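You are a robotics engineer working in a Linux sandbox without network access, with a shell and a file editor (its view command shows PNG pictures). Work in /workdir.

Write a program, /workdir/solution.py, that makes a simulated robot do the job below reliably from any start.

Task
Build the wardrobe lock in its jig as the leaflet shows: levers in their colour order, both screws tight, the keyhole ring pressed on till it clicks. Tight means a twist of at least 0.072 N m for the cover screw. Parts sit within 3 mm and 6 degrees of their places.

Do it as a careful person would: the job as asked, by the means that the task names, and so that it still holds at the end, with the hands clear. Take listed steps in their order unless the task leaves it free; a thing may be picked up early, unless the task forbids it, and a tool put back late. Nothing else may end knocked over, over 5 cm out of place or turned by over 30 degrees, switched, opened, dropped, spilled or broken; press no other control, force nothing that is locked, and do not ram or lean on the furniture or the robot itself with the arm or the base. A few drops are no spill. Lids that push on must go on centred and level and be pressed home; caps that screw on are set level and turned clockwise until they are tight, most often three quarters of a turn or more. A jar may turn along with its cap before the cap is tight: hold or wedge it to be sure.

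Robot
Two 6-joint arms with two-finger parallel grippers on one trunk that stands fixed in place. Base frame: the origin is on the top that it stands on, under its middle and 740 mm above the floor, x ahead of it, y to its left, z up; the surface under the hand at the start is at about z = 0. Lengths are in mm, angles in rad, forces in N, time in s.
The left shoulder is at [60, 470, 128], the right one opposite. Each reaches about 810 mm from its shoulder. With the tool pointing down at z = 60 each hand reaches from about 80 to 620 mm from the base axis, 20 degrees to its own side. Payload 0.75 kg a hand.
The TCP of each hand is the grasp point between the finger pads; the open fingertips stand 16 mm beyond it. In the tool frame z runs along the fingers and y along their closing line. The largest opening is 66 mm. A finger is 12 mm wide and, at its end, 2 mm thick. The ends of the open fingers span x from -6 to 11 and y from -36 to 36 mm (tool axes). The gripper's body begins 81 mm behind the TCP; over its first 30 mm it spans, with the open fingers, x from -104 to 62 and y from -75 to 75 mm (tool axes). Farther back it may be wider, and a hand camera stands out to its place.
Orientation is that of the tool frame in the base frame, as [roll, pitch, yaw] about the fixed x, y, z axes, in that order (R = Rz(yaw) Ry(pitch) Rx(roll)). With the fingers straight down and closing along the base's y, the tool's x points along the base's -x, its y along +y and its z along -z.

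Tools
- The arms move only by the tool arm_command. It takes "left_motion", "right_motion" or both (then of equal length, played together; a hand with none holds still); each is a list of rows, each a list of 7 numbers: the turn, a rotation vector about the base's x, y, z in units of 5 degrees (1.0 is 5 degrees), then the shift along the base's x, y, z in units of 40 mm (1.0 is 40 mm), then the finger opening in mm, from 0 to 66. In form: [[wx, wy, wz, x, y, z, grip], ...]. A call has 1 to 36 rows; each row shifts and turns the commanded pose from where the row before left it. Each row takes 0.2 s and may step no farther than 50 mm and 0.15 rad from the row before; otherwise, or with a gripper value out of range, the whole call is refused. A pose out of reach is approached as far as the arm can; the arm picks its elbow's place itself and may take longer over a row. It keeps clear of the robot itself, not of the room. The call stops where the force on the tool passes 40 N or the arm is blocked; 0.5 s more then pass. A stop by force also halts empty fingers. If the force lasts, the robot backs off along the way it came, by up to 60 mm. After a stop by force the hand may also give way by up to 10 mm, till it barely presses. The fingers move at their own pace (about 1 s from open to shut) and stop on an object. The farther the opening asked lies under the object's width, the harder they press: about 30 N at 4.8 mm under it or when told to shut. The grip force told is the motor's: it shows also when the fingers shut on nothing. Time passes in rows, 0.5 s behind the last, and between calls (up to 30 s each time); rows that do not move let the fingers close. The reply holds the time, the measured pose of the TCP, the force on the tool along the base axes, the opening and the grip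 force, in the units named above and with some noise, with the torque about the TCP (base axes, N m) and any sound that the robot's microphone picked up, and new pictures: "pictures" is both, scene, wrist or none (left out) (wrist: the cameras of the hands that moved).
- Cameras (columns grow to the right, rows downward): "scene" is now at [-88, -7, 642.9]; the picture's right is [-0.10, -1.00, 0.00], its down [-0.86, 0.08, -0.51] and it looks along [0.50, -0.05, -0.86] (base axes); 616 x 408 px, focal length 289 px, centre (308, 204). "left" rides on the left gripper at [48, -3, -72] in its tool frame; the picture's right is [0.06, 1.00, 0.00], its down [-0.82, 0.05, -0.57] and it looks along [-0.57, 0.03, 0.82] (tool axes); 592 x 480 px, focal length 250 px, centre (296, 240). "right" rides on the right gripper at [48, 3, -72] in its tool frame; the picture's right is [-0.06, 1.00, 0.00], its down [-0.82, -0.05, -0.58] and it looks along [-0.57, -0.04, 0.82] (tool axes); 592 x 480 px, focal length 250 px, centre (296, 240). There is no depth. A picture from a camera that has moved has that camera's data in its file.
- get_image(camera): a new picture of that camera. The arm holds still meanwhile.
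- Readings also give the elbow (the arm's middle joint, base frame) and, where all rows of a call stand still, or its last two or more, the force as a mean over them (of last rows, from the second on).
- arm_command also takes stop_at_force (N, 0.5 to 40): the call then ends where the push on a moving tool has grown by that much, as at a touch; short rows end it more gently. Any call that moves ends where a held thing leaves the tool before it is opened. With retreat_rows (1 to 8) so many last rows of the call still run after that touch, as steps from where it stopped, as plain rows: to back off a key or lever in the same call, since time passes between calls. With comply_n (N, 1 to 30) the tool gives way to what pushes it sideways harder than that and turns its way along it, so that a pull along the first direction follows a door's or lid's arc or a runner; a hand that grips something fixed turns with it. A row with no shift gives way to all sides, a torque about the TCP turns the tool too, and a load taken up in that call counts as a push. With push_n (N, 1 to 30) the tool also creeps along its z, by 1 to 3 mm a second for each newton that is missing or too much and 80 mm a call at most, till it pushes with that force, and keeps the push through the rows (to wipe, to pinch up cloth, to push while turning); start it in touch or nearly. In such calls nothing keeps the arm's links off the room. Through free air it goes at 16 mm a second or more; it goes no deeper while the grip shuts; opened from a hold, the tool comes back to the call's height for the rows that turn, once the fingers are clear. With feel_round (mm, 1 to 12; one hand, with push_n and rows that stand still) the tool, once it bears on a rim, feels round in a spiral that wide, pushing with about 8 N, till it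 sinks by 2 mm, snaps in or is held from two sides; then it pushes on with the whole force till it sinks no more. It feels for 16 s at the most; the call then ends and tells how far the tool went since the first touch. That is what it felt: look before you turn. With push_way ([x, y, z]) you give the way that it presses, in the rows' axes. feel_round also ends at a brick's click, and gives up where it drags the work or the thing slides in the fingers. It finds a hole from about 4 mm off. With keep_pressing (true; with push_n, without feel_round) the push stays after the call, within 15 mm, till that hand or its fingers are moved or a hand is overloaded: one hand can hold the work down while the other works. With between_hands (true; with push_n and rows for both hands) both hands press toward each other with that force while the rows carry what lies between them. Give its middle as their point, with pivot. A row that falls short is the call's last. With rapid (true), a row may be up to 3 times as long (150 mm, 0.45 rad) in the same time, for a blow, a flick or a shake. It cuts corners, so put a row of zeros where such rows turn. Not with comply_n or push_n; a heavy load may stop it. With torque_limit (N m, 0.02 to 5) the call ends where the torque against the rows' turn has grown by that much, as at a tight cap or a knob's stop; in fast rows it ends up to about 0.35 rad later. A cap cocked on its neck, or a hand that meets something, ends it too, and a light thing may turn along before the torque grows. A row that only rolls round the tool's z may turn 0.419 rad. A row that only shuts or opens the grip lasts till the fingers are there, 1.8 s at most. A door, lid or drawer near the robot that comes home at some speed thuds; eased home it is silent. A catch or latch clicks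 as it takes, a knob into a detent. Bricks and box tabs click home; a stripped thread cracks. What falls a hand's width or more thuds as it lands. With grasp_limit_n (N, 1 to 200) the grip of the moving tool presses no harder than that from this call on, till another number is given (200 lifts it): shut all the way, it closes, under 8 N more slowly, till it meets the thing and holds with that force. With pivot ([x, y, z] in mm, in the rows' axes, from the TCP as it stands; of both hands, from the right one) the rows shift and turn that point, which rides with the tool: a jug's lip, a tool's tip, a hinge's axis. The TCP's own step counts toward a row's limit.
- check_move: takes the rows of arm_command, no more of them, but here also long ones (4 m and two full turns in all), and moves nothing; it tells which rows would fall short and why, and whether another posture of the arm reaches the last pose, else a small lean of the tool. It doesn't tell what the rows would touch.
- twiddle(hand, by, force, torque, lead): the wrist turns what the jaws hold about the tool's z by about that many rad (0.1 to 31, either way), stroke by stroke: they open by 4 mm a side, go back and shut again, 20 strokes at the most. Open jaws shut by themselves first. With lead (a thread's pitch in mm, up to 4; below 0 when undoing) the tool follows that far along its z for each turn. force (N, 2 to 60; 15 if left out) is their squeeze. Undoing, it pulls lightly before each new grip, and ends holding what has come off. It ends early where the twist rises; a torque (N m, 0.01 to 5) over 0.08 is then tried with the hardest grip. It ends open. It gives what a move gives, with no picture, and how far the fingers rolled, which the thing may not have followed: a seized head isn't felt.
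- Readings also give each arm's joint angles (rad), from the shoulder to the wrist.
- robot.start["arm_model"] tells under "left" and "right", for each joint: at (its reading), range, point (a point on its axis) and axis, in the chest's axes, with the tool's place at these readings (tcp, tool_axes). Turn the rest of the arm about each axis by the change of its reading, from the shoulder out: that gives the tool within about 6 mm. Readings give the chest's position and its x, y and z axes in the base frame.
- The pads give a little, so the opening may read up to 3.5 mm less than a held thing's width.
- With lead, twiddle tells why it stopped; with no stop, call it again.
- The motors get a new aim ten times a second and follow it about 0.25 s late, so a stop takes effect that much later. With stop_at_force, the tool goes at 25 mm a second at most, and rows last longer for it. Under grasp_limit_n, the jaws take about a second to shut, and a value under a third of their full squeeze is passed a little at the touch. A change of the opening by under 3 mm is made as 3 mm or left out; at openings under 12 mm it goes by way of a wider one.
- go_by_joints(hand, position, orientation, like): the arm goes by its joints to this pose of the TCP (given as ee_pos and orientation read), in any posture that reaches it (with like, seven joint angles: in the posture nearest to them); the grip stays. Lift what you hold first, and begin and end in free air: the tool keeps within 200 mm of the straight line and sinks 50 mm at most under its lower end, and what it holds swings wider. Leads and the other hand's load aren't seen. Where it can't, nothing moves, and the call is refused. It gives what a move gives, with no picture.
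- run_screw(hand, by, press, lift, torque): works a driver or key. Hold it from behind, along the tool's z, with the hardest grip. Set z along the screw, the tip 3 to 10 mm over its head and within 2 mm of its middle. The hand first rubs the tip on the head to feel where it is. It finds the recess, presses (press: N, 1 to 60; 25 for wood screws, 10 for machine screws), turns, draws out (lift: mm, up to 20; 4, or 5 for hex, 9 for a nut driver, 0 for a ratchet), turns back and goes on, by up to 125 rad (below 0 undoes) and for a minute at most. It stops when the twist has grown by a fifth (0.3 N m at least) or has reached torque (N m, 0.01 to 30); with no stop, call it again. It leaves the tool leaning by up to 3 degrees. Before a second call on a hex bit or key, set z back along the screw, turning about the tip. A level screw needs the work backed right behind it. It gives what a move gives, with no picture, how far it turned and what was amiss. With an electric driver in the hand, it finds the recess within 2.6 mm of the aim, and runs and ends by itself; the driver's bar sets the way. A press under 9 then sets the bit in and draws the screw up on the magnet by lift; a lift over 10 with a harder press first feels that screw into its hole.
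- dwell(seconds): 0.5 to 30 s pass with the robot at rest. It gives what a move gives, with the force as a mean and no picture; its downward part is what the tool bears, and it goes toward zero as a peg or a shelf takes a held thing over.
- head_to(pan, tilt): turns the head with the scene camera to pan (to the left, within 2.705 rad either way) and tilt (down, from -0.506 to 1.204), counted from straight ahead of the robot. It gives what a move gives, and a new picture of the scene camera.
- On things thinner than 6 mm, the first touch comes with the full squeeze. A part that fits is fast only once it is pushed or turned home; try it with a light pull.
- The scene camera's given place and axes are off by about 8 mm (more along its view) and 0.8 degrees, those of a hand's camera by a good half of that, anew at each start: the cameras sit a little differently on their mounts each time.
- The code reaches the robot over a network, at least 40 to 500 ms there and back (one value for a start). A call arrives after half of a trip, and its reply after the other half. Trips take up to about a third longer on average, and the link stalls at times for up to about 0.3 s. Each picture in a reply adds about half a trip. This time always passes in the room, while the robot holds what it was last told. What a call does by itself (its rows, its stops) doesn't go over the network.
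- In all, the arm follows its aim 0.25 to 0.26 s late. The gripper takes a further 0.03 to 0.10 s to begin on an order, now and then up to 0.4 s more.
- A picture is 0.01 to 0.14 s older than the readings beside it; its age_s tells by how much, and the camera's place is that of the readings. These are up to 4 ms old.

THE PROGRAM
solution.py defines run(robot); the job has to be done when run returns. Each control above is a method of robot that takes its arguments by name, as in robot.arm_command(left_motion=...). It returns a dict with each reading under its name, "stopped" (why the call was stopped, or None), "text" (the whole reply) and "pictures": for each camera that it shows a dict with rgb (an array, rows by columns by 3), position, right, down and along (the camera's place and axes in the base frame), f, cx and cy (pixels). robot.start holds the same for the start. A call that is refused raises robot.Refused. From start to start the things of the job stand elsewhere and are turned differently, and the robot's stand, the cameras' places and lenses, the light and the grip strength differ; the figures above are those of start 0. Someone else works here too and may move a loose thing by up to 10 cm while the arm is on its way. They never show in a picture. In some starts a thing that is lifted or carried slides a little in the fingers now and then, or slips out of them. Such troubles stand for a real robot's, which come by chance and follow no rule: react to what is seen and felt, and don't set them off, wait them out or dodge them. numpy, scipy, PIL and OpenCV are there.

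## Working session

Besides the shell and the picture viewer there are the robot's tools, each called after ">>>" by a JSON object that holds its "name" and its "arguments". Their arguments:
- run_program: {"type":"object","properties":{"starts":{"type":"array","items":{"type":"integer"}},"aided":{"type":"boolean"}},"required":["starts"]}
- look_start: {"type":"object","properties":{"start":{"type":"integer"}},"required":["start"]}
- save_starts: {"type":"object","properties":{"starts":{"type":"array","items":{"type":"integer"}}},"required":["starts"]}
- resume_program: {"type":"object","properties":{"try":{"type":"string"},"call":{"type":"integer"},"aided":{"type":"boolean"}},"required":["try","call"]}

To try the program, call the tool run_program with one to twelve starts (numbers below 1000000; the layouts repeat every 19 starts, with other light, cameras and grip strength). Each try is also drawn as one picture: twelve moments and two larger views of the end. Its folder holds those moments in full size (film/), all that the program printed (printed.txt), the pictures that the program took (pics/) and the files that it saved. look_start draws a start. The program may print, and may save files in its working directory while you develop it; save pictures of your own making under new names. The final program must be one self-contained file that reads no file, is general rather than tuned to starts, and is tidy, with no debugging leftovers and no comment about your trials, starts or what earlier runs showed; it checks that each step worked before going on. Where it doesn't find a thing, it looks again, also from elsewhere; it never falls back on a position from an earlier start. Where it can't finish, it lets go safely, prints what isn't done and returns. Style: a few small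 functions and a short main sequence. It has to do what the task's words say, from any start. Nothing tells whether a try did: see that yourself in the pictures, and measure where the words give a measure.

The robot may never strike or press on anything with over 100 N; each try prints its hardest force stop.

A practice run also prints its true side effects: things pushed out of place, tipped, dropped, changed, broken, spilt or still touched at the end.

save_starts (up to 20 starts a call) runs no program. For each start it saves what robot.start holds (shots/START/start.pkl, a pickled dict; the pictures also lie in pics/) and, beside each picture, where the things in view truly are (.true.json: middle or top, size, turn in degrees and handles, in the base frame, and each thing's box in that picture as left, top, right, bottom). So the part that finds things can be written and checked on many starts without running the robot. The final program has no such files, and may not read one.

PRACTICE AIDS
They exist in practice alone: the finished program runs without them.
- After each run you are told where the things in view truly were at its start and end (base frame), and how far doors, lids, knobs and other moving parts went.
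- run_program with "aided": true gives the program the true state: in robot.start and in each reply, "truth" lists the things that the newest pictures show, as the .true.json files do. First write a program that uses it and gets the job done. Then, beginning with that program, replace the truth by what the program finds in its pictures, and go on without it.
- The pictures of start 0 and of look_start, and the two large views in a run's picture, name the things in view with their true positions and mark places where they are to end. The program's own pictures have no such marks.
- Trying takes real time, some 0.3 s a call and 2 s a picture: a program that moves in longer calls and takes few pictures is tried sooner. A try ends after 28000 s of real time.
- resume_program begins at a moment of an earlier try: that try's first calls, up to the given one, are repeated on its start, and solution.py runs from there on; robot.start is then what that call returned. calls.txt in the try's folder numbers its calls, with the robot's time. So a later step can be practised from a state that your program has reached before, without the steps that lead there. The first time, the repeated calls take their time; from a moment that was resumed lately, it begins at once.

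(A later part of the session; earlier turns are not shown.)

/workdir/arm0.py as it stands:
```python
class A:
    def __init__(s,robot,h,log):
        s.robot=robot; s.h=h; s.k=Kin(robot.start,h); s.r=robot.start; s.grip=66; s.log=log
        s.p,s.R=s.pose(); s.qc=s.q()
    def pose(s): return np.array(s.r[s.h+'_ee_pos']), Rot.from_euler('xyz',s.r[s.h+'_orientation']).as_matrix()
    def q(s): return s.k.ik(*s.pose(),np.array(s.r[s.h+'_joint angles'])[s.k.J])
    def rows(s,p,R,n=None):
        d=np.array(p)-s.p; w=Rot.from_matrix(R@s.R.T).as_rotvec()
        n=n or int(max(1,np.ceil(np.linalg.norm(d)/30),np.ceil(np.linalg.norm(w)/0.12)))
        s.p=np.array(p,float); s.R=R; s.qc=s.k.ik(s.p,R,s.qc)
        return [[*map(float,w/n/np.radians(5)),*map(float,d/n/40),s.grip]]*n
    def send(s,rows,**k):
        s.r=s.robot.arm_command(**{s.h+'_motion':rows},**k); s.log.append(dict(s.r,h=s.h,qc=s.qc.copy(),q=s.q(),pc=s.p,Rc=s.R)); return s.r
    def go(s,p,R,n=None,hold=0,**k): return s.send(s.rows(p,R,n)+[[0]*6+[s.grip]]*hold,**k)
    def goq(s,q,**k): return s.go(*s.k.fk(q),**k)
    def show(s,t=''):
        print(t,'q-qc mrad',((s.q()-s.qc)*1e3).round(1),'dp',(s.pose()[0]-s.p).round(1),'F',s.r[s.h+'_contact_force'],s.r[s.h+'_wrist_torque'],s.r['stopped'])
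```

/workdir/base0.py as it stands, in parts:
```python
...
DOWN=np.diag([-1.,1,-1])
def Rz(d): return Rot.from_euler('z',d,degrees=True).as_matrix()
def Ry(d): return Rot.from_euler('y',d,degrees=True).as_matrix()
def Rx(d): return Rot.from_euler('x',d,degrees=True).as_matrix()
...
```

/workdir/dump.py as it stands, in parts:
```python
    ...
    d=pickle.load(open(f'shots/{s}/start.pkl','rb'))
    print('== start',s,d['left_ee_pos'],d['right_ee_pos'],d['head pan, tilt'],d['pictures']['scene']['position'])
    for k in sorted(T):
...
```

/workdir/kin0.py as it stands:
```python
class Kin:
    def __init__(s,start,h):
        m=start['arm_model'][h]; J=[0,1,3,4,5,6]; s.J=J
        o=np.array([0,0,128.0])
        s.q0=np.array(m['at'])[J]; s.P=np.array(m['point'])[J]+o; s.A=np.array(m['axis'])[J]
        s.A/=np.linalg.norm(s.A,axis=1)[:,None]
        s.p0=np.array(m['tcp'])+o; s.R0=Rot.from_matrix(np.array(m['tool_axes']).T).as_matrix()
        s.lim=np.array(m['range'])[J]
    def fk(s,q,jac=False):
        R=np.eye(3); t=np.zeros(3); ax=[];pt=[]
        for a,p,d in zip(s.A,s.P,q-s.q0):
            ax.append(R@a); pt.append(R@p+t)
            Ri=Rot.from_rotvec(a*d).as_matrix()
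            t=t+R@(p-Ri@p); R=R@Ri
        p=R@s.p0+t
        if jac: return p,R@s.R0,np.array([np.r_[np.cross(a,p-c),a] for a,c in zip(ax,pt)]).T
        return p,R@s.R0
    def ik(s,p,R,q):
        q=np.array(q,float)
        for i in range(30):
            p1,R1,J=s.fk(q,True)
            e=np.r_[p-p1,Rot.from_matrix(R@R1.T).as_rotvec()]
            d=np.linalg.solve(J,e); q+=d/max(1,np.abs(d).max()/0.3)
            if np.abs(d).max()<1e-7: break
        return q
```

View /workdir/runs/005_start0/film.png

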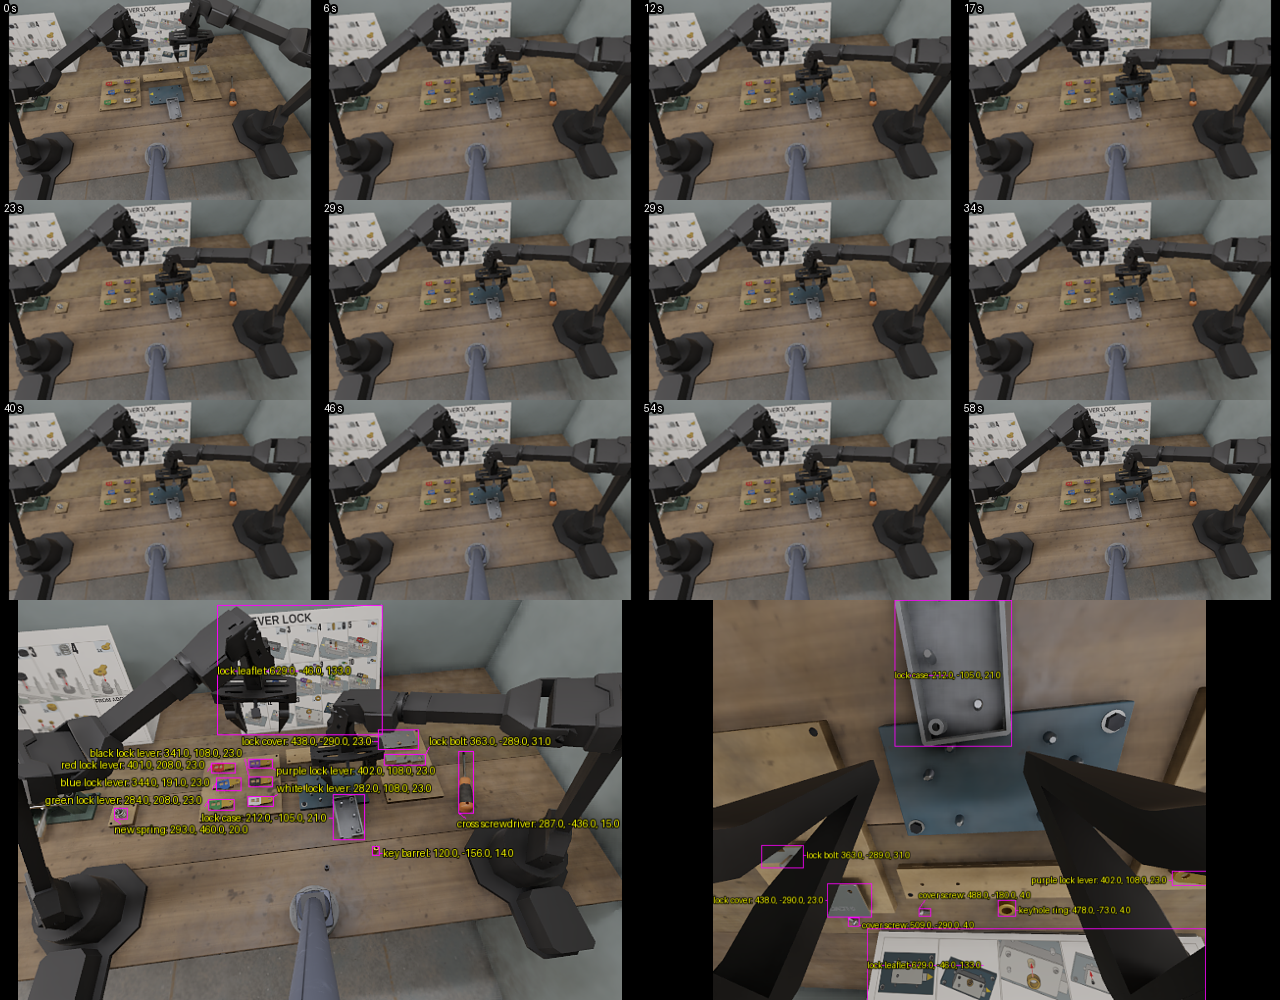

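```bash
cd /workdir; cat base0.py kin0.py arm0.py > solution.py; cat >> solution.py <<'E'
def run(robot):
    log=[]; L=A(robot,'left',log); Rr=A(robot,'right',log)
    def view(a,tag,target,yaw,tilt,dist,roll=0):
        R=Rz(yaw)@Ry(tilt)@Rx(roll)@DOWN
        p=np.array(target)-R[:,2]*16-R@np.array([-0.57,0,0.82])*dist
        q=a.k.ik(p,R,a.qc)
        if np.linalg.norm(a.k.fk(q)[0]-p)>0.1 or (q<a.k.lim[:,0]+.03).any() or (q>a.k.lim[:,1]-.03).any() or q[2]<0.3: print('skip',a.h,tag,yaw,tilt); return
        q0=a.qc.copy(); n=int(np.ceil(max(np.abs(q-q0).max()/0.11,np.linalg.norm(p-a.p)/30)))
        p0=a.p.copy(); rows=[]
        lift=min(60,np.linalg.norm(p-p0)*0.4)
        for i in range(1,n+1):
            t=i/n
            Ri=a.k.fk(q0+(q-q0)*t)[1]
            rows+=a.rows(p0+(p-p0)*t+[0,0,lift*np.sin(np.pi*t)],Ri)
        rows+=[[0]*6+[a.grip]]
        while len(rows)>36: a.send(rows[:36]); rows=rows[36:]
        a.send(rows,pictures='wrist'); log[-1]['tag']=tag
        if a.r['stopped']: print(a.r['stopped'])
    L.go([250,380,250],DOWN)
    J=[320,30,12]
    for yaw,tilt,d in [(0,0,70),(0,20,70),(0,-20,80),(45,0,70),(90,0,70),(90,20,70),(90,-20,80),(135,10,70),(180,0,70),(180,25,70),(90,30,130),(0,10,140),(-45,0,70),(-90,0,70),(-90,25,70),(-90,-15,80)]:
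        view(Rr,'jig',J,yaw,tilt,d)
    for yaw,tilt,d in [(-90,0,60),(-45,20,40),(0,0,60),(0,30,35),(45,10,50),(90,0,60),(90,30,35),(135,10,50),(180,20,50)]:
        view(Rr,'bolt',[363,-189,30],yaw,tilt,d)
    for yaw,tilt,d in [(90,25,40),(0,25,40),(0,0,50),(0,-25,60),(-90,10,50)]:
        view(Rr,'cover',[438,-190,24],yaw,tilt,d)
    for yaw,tilt,d in [(0,0,25),(90,20,25),(45,-20,25)]:
        view(Rr,'ring',[178,7,4],yaw,tilt,d)
    for yaw,tilt,d in [(45,-25,45),(0,-20,50)]:
        view(Rr,'barrel',[478,18,14],yaw,tilt,d)
    view(Rr,'strip',[440,-20,10],0,0,80)
    for g in [66,40,20,10,0]:
        Rr.grip=g; view(Rr,'finger',[400,-20,100],0,-20,80)
    Rr.grip=66
    view(Rr,'park',[250,-350,150],0,0,80)
    for yaw,tilt,d in [(0,0,70),(0,20,70),(0,-20,80),(-45,0,70),(-90,0,70),(-90,20,70),(-90,-20,80),(-135,10,70),(-180,0,70),(-90,30,130),(0,10,140),(45,0,70),(90,0,70),(90,25,70)]:
        view(L,'jig',J,yaw,tilt,d)
    for yaw,tilt,d in [(90,0,60),(48,30,40),(48,0,60),(0,10,50),(-42,0,50),(-42,30,40),(-90,10,50),(-132,0,60),(-132,30,40),(-180,10,50),(-222,0,50)]:
        view(L,'case',[198,108,20],yaw,tilt,d)
    for t in [(282,208),(342,217),(402,208),(403,315),(350,311),(279,298)]:
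        view(L,'lever',[*t,24],0,30,15); view(L,'lever',[*t,24],-90,0,25)
    view(L,'lever',[282,208,24],0,-25,30)
    view(L,'lever',[282,208,24],-180,-25,30)
    for yaw,tilt,d in [(0,0,25),(-90,20,25),(-45,-20,25)]:
        view(L,'screw',[230,237,4],yaw,tilt,d+15)
    for g in [66,40,20,10,0]:
        L.grip=g; view(L,'finger',[400,100,100],0,-20,80)
    pickle.dump(log,open('log.pkl','wb'))
E
```

```text
(no output)
```

>>> {"name": "run_program", "arguments": {"starts": [10], "aided": true}}

```text
start 10: the program ran to its end; ended at 218 s after 68 calls; force stops 0; side effects: none; picture: runs/006_start10/film.png
truly, at the start (base frame, mm): lock case middle [198.0, 108.0, 15.0], turned 48.0 degrees; lock bolt middle [363.0, -189.0, 31.0], turned -90.0 degrees; key barrel middle [478.0, 18.0, 14.0], turned 48.0 degrees; red lock lever middle [403.0, 315.0, 23.0], turned -96.0 degrees; white lock lever middle [282.0, 208.0, 23.0], turned -90.0 degrees; blue lock lever middle [350.0, 311.0, 23.0], turned -90.0 degrees; purple lock lever middle [402.0, 208.0, 23.0], turned -90.0 degrees; green lock lever middle [279.0, 298.0, 23.0], turned -91.0 degrees; black lock lever middle [342.0, 217.0, 23.0], turned -88.0 degrees; lock cover middle [438.0, -190.0, 23.0], turned -90.0 degrees; cover screw middle [230.0, 237.0, 4.0], turned -126.0 degrees; cover screw middle [368.0, 106.0, 4.0], turned -79.0 degrees; keyhole ring middle [178.0, 7.0, 4.0], turned -106.0 degrees; lock leaflet middle [632.0, 20.0, 133.0], turned -90.0 degrees; new spring middle [293.0, 560.0, 20.0], turned -90.0 degrees; cross screwdriver middle [468.0, -328.0, 15.0], turned -6.0 degrees
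truly, at the end (base frame, mm): lock case middle [198.0, 108.0, 15.0], turned 48.0 degrees; lock bolt middle [363.0, -189.0, 31.0], turned -90.0 degrees; key barrel middle [478.0, 18.0, 14.0], turned 48.0 degrees; red lock lever middle [404.0, 315.0, 23.0], turned -96.0 degrees; white lock lever middle [282.0, 208.0, 23.0], turned -90.0 degrees; blue lock lever middle [350.0, 311.0, 23.0], turned -90.0 degrees; purple lock lever middle [401.0, 207.0, 23.0], turned -93.0 degrees; green lock lever middle [279.0, 298.0, 23.0], turned -91.0 degrees; black lock lever middle [342.0, 217.0, 23.0], turned -88.0 degrees; lock cover middle [438.0, -190.0, 23.0], turned -90.0 degrees; cover screw middle [368.0, 106.0, 4.0], turned -79.0 degrees; keyhole ring middle [178.0, 7.0, 4.0], turned -106.0 degrees; lock leaflet middle [632.0, 20.0, 133.0], turned -90.0 degrees; cross screwdriver middle [468.0, -328.0, 15.0], turned -6.0 degrees
skip right jig 0 20
skip right jig 90 20
skip right jig 90 30
skip right jig 0 10
skip right jig -45 0
skip right jig -90 0
skip right jig -90 25
skip right jig -90 -15
skip right bolt -90 0
skip right bolt -45 20
skip right bolt 0 0
skip right bolt 0 30
stopped in row 21 (right hand): the arm was blocked (upper arm on something outside); the commanded pose is now the measured one
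skip left jig -90 30
skip left jig 0 10
skip left jig 45 0
skip left jig 90 0
skip left jig 90 25
skip left case 90 0
skip left case 48 30
skip left case 48 0
skip left case 0 10
skip left lever 0 30
skip left lever -180 -25
```

```bash
cd /workdir; cat > t.py <<'E'
exec(open('base0.py').read())
for i,r in enumerate(pickle.load(open('runs/006_start10/log.pkl','rb'))):
    h=r['h']; print(i,h[0],r.get('tag'),r['pc'].round(0),np.array(r[h+'_ee_pos'])-r['pc'],r['q'],r['stopped'] and r['stopped'][:30])
E
python3 t.py | cut -c1-130; cd runs/006_start10/pics; ls *.png | wc -l
```

```text
0 l None [250. 380. 250.] [ 3.5 -1.5 -1.5] [ 0.44 -0.47  1.96 -0.    1.66  0.44] None
1 r jig [280.  30.  85.] [ 0.9 -2.8  1.2] [ 1.15  0.74  0.91 -0.    1.49  1.15] None
2 r jig [249.  30.  73.] [ -0.84  -3.   -12.38] [ 1.33  0.64  1.21 -0.36  1.25  1.43] None
3 r jig [292.   2.  85.] [-1.79 -2.09  3.6 ] [1.11 0.63 1.09 0.01 1.41 0.32] None
4 r jig [320. -10.  85.] [-2.7 -2.4  6.4] [ 1.05  0.65  1.05  0.03  1.45 -0.53] None
5 r jig [320. -41.  73.] [-2.6  -3.24 -9.68] [ 0.94  0.42  1.58  0.29  0.93 -0.78] None
6 r jig [339.  11.  91.] [-1.57 -4.03  4.09] [ 1.1   0.88  0.64 -0.14  1.71 -1.27] None
7 r jig [360.  30.  85.] [-10.6 -10.9  16.5] [ 1.05  1.08  0.2  -0.05  1.92 -1.81] None
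8 r jig [325.  30.  95.] [ -9.84 -13.    -2.59] [ 1.25  0.71  1.01 -0.46  1.41 -1.52] None
9 r bolt [ 350. -202.   91.] [-11.65 -10.75  10.52] [0.72 0.29 1.63 0.04 1.46 0.22] None
10 r bolt [ 363. -223.   95.] [-12.5  -9.2  12.3] [ 0.67  0.19  1.74  0.02  1.31 -0.6 ] None
11 r bolt [ 363. -184.   79.] [-12.5  -12.97  19.41] [ 0.89  0.52  1.37 -0.28  1.74 -0.35] None
12 r bolt [ 376. -202.   91.] [-12.05  -9.85  10.22] [ 0.8   0.26  1.67 -0.2   1.32 -1.19] None
13 r bolt [ 370. -189.   93.] [-12.19 -10.3   11.09] [ 0.9   0.13  1.88 -0.39  1.02 -1.74] None
14 r cover [ 438. -190.   78.] [-13.3   -9.06  18.64] [ 0.76  0.65  1.11 -0.29  1.76 -0.51] None
15 r cover [ 438. -190.   78.] [-12.76  -9.2   12.84] [0.52 0.67 1.1  0.28 1.77 0.83] None
16 r cover [ 410. -190.   81.] [-11.6  -9.5   7.6] [0.64 0.34 1.59 0.07 1.24 0.92] None
17 r cover [ 379. -190.   69.] [-11.55 -10.2    9.96] [ 0.84  0.12  2.   -0.38  0.77  1.37] None
18 r cover [ 438. -172.   85.] [-13.6  -10.77  17.22] [0.62 0.32 1.58 0.13 1.1  2.44] None
19 r ring [164.   7.  41.] [-11.15 -12.4   17.9 ] [1.36 0.47 1.48 0.04 1.16 1.65] None
20 r ring [178.   6.  43.] [-10.   -11.39  17.93] [ 1.35  0.8   0.93 -0.02  1.8   0.1 ] None
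21 r ring [160. -11.  33.] [ -9.9  -11.5    7.38] [ 1.44  0.32  1.82 -0.21  0.75  1.07] None
22 r barrel [446. -14.  51.] [-15.25 -11.65  13.1 ] [0.86 0.59 1.3  0.04 0.85 0.34] None
23 r barrel [432.  18.  58.] [-11.12 -10.2   13.69] [ 1.    0.8   0.87 -0.25  1.26  1.34] None
24 r strip [394. -20.  92.] [-11.1  -6.6  -2.3] [0.92 0.76 0.86 0.05 1.53 1.22] None
25 r finger [329. -20. 161.] [-9.24 -6.2   1.32] [ 1.14  0.45  1.19 -0.27  1.36  1.46] None
26 r finger [329. -20. 161.] [-9.74 -6.4   1.32] [ 1.14  0.44  1.2  -0.27  1.36  1.46] None
27 r finger [329. -20. 161.] [-9.64 -6.3   1.02] [ 1.14  0.44  1.2  -0.27  1.35  1.46] None
28 r finger [329. -20. 161.] [-10.04  -6.4    1.02] [ 1.14  0.44  1.2  -0.27  1.35  1.46] None
29 r finger [329. -20. 161.] [-9.94 -6.3   1.02] [ 1.14  0.44  1.2  -0.27  1.35  1.46] None
30 r park [ 204. -350.  232.] [10.9 27.4 14.5] [ 0.74 -0.44  1.94  0.02  1.69  1.06] stopped in row 21 (right hand)
31 l jig [280.  30.  85.] [ 1.2  3.6 -5.1] [ 1.1   0.53  1.3  -0.    1.33  1.1 ] None
32 l jig [308.  30.  95.] [ 1.69  1.3  -4.62] [0.95 0.73 0.95 0.28 1.67 0.95] None
33 l jig [249.  30.  73.] [  2.66   2.8  -21.68] [ 1.29  0.48  1.53 -0.37  1.11  1.45] None
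34 l jig [292.  58.  85.] [ 2.11  0.59 -5.7 ] [ 1.05  0.47  1.41 -0.    1.28  0.26] None
35 l jig [320.  70.  85.] [ 0.8  0.2 -1.1] [ 0.99  0.48  1.38  0.    1.29 -0.58] None
36 l jig [320.  42.  95.] [ 3.4   2.41 -5.22] [ 1.08  0.82  0.78 -0.16  1.85 -0.52] None
37 l jig [320. 101.  73.] [ -0.4    1.74 -18.18] [ 0.86  0.3   1.8   0.31  0.84 -0.9 ] None
38 l jig [339.  49.  91.] [ 2.73  2.13 -5.31] [ 1.04  0.61  1.16 -0.16  1.43 -1.28] None
39 l jig [360.  30.  85.] [-0.8  2.1 -5.6] [ 0.97  0.69  1.01 -0.    1.46 -2.17] None
40 l case [177. 127.  77.] [  2.78   2.93 -13.  ] [ 1.23  0.16  1.93 -0.    1.08  0.49] None
41 l case [201. 105.  74.] [ 0.84  2.41 -3.16] [1.11 0.53 1.42 0.18 1.68 0.35] None
42 l case [198. 126.  81.] [  3.5    2.03 -13.88] [ 1.21  0.29  1.75 -0.06  1.3  -0.33] None
43 l case [221. 133.  85.] [  2.42   1.98 -13.6 ] [ 1.11  0.19  1.87  0.01  1.12 -1.19] None
44 l case [195. 105.  74.] [ 4.41  2.36 -3.26] [ 1.4   0.42  1.62 -0.4   1.47 -0.79] None
45 l case [216. 108.  81.] [  3.63   1.4  -14.38] [ 1.24  0.23  1.83 -0.19  1.07 -1.82] None
46 l case [219.  89.  77.] [ 2.42  1.97 -3.4 ] [ 1.17  0.29  1.71 -0.    1.16 -2.7 ] None
47 l None [282. 222.  61.] [ 1.2  -0.05 -3.2 ] [ 0.84  0.09  2.07  0.    1.   -0.75] None
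48 l lever [282. 222.  61.] [ 1.2   0.05 -3.7 ] [ 0.84  0.09  2.07  0.    1.   -0.75] None
49 l lever [349. 217.  53.] [ 0.35  0.7  -3.18] [0.58 0.51 1.54 0.27 1.55 0.5 ] None
50 l lever [342. 231.  60.] [ -0.2    1.15 -12.6 ] [ 0.7   0.22  1.92  0.    1.04 -0.86] None
51 l lever [409. 208.  53.] [ 0.75 -0.3  -4.38] [0.53 0.69 1.21 0.25 1.7  0.51] None
52 l lever [402. 222.  60.] [  0.4    0.35 -17.3 ] [ 0.62  0.38  1.68  0.01  1.12 -0.94] None
53 l lever [410. 315.  53.] [-0.45 -0.6  -2.48] [0.34 0.54 1.48 0.16 1.62 0.3 ] None
54 l lever [403. 329.  60.] [ -0.1    0.85 -13.7 ] [ 0.39  0.23  1.91  0.    1.05 -1.18] None
55 l lever [357. 311.  53.] [-0.55  0.   -3.18] [0.39 0.4  1.72 0.18 1.51 0.33] None
56 l lever [350. 325.  60.] [  0.6   -0.15 -10.8 ] [ 0.46  0.09  2.09  0.01  0.99 -1.11] None
57 l lever [286. 298.  53.] [ 2.25 -0.3  -1.98] [0.49 0.24 1.97 0.23 1.4  0.39] None
58 l lever [279. 312.  60.] [-0.5  -0.35 -7.7 ] [ 0.62 -0.08  2.29  0.01  0.96 -0.95] None
59 l lever [249. 208.  54.] [ 2.26 -0.4   0.23] [ 1.18 -0.01  2.29 -0.59  0.79  1.59] None
60 l screw [207. 237.  53.] [ 1.2 -0.4 -5.9] [ 1.01 -0.05  2.29 -0.01  0.93  1.02] None
61 l screw [230. 242.  58.] [ 0.6   0.57 -3.06] [ 1.05  0.13  2.06 -0.18  1.26 -0.43] None
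62 l screw [203. 264.  42.] [-0.05  0.25 -6.56] [ 1.03 -0.29  2.63 -0.18  0.49  0.39] None
63 l finger [329. 100. 161.] [-0.44  0.5  -4.78] [ 1.07  0.24  1.54 -0.33  1.22  1.16] None
64 l finger [329. 100. 161.] [-0.64  0.   -4.58] [ 1.08  0.24  1.53 -0.33  1.23  1.16] None
65 l finger [329. 100. 161.] [-0.34  0.   -4.48] [ 1.07  0.24  1.54 -0.33  1.22  1.16] None
66 l finger [329. 100. 161.] [-0.44 -0.3  -4.98] [ 1.08  0.24  1.53 -0.33  1.22  1.16] None
67 l finger [329. 100. 161.] [-1.14 -0.6  -5.28] [ 1.08  0.24  1.53 -0.33  1.23  1.16] None
69
```

```bash
cd /workdir; cat > ds.py <<'E'
import pickle,numpy as np,cv2
def load(run):
    return pickle.load(open(f'runs/{run}/log.pkl','rb'))
def img(r): return r['pictures'][r['h']]['rgb']
def grid(ims,cols,out='v/a.png'):
    H=max(i.shape[0] for i in ims); W=max(i.shape[1] for i in ims)
    rows=(len(ims)+cols-1)//cols
    M=np.zeros((rows*H,cols*W,3),np.uint8)
    for k,i in enumerate(ims): M[k//cols*H:k//cols*H+i.shape[0],k%cols*W:k%cols*W+i.shape[1]]=i
    cv2.imwrite(out,M[:,:,::-1])
def crop(im,x0,y0,x1,y1,s,label=None,ticks=20,gamma=0.75):
    c=cv2.resize(im[y0:y1,x0:x1],None,fx=s,fy=s,interpolation=cv2.INTER_CUBIC)
    c=(255*(c/255.)**gamma).astype(np.uint8)
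    if ticks:
        for x in range(-(-x0//ticks)*ticks,x1,ticks):
            X=int((x-x0+.5)*s); cv2.line(c,(X,0),(X,6),(0,255,255),1); cv2.putText(c,str(x),(X-10,16),0,0.33,(0,255,255),1)
        for y in range(-(-y0//ticks)*ticks,y1,ticks):
            Y=int((y-y0+.5)*s); cv2.line(c,(0,Y),(6,Y),(0,255,255),1); cv2.putText(c,str(y),(8,Y+3),0,0.33,(0,255,255),1)
    if label is not None: cv2.putText(c,str(label),(35,35),0,0.6,(255,255,0),2)
    return c
E
python3 - <<'E'
from ds import *
L=load('006_start10')
grid([crop(img(L[i]),130,20,460,280,1.8,i,0) for i in [40,41,42,44,46,48,49,55,56,59,11,13]],3)
E
```

```text
(no output)
```

View /workdir/v/a.png

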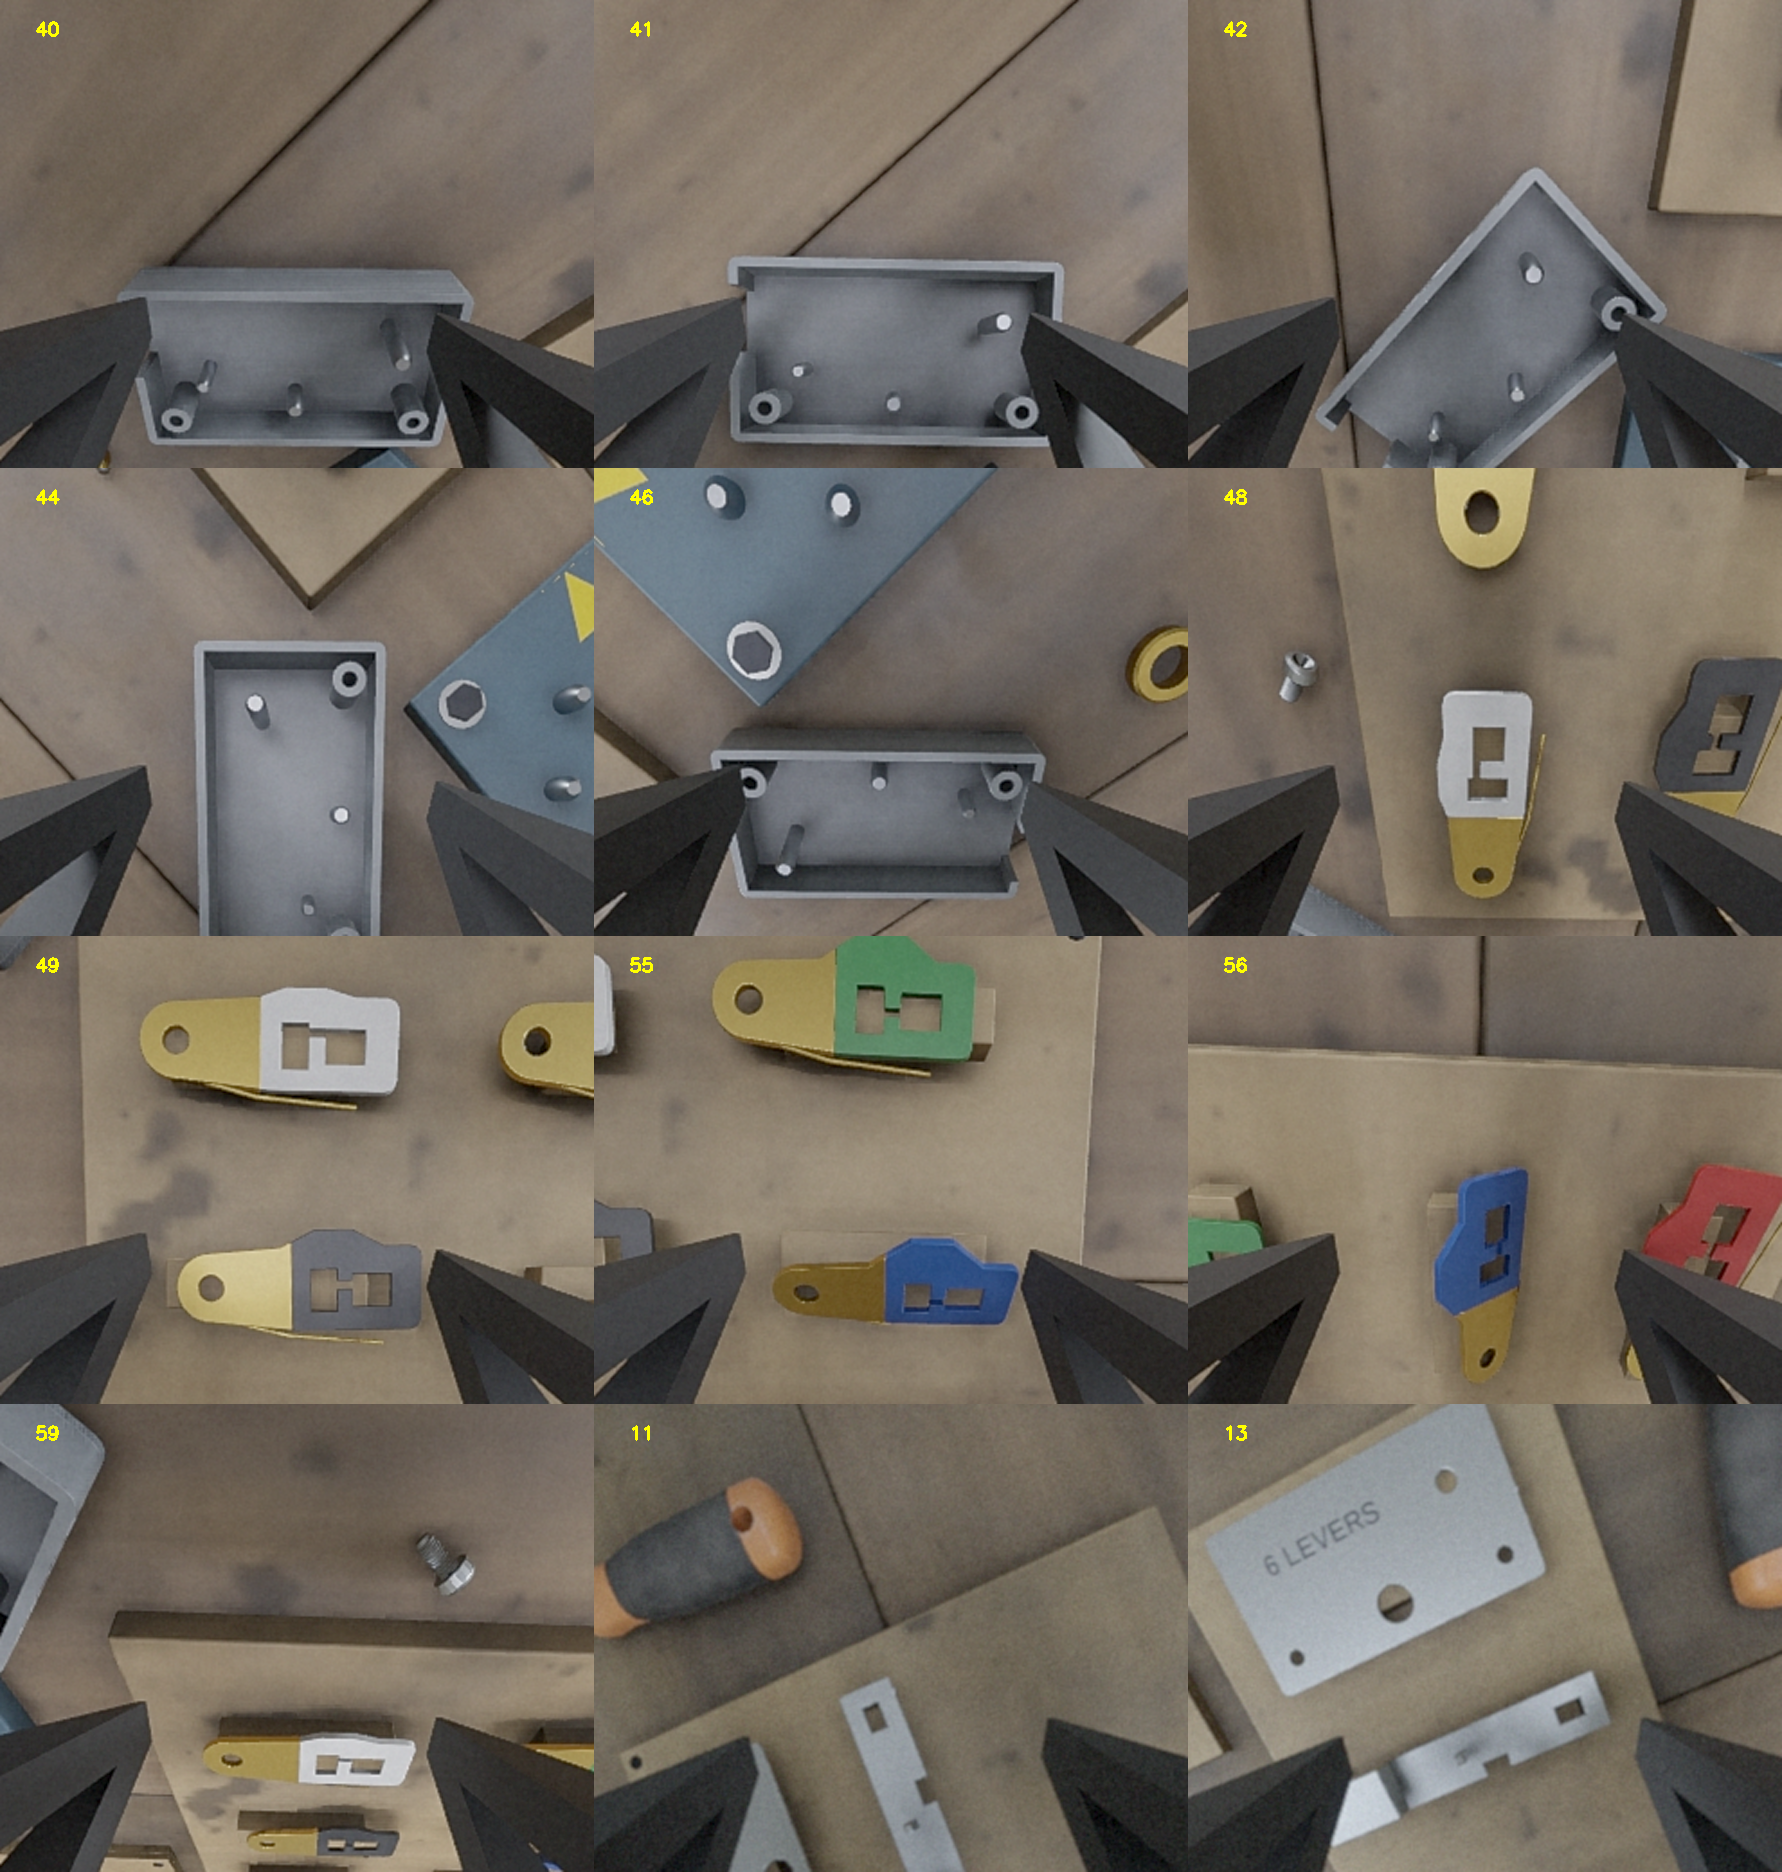

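```bash
cd /workdir; cat >> ds.py <<'E'
def camT(p):
    T=np.eye(4); T[:3,:3]=np.array([p['right'],p['down'],p['along']]).T; T[:3,3]=p['position']; return T
def rect(im,Tco,f,z,x0,x1,y0,y1,s,step=10,label=None):
    # Tco: object->camera ; output x right, y up
    xs=x0+(np.arange(int((x1-x0)*s))+.5)/s; ys=y1-(np.arange(int((y1-y0)*s))+.5)/s
    X,Y=np.meshgrid(xs,ys); P=np.stack([X,Y,X*0+z],-1)@Tco[:3,:3].T+Tco[:3,3]
    u=P[...,0]/P[...,2]*f+im.shape[1]/2-.5; v=P[...,1]/P[...,2]*f+im.shape[0]/2-.5
    c=cv2.remap(im,u.astype('f4'),v.astype('f4'),cv2.INTER_CUBIC)
    c=(255*(c/255.)**0.75).astype(np.uint8)
    if step:
      for x in range(-(-x0//step)*step,x1,step):
        cv2.putText(c,str(x),(int((x-x0)*s)-8,12),0,0.35,(0,255,255),1)
        for y in range(-(-y0//step)*step,y1,step):
            cv2.circle(c,(int((x-x0)*s),int((y1-y)*s)),1,(255,0,255),-1)
      for y in range(-(-y0//step)*step,y1,step): cv2.putText(c,str(y),(0,int((y1-y)*s)+4),0,0.35,(0,255,255),1)
    if label is not None: cv2.putText(c,str(label),(35,35),0,0.6,(255,255,0),2)
    return c
def T4(p,yaw=0):
    a=np.radians(yaw); T=np.eye(4); T[:2,:2]=[[np.cos(a),-np.sin(a)],[np.sin(a),np.cos(a)]]; T[:3,3]=p; return T
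E
python3 - <<'E'
from ds import *
L=load('006_start10')
o=[]
for i,c,z,w,h,s in [(35,(320,30),12,100,65,4),(4,(320,30),12,100,65,4),(15,(438,-190),24,66,43,6),(13,(363,-189),24,66,43,6)]:
    p=L[i]['pictures'][L[i]['h']]
    o.append(rect(p['rgb'],np.linalg.inv(camT(p))@T4([*c,0],-90),p['f'],z,-w,w,-h,h,s,label=i))
grid(o,2)
E
```

```text
(no output)
```

View /workdir/v/a.png

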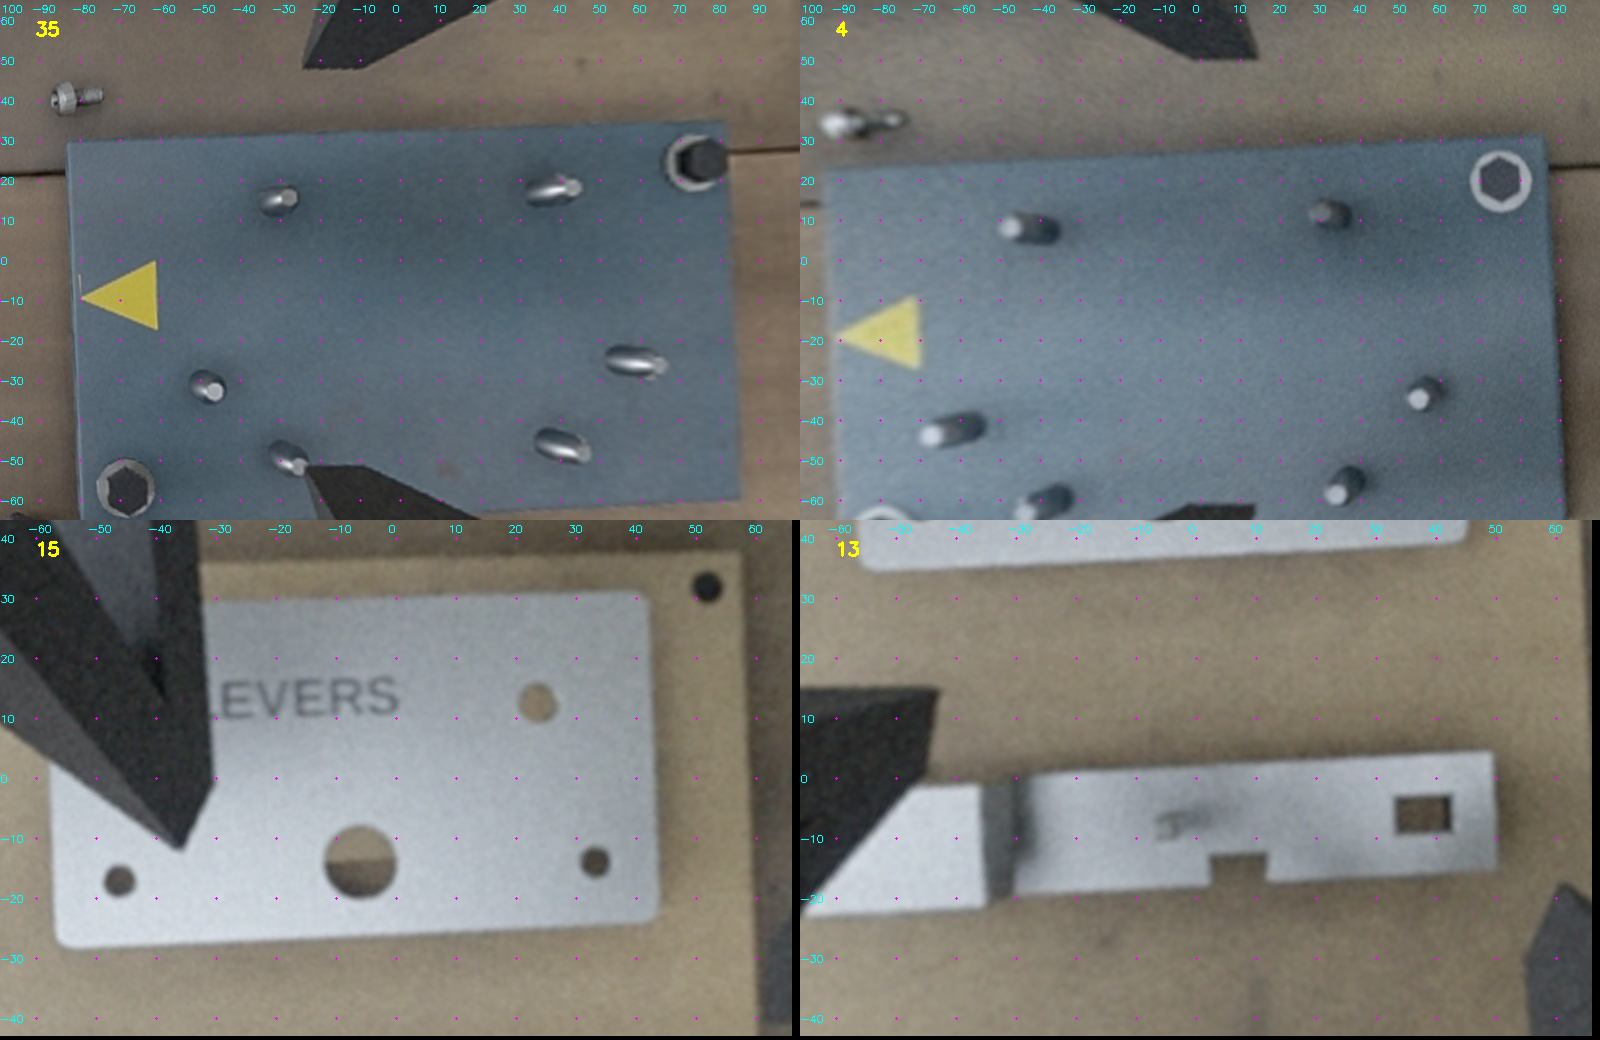

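```bash
cd /workdir; python3 - <<'E'
from ds import *
L=load('006_start10')
print([L[i]['left_width'] for i in range(63,68)],[L[i]['right_width'] for i in range(25,30)])
grid([crop(img(L[i]),0,160,592,480,1.5,i,40,0.5) for i in [63,64,65,67]]+[crop(img(L[i]),180,160,416,288,3.75,i,20,0.5) for i in [64,66]],2)
E
```

```text
[65.9, 40.1, 19.9, 10.1, 0.0] [65.9, 40.1, 19.9, 10.1, 0.0]
```

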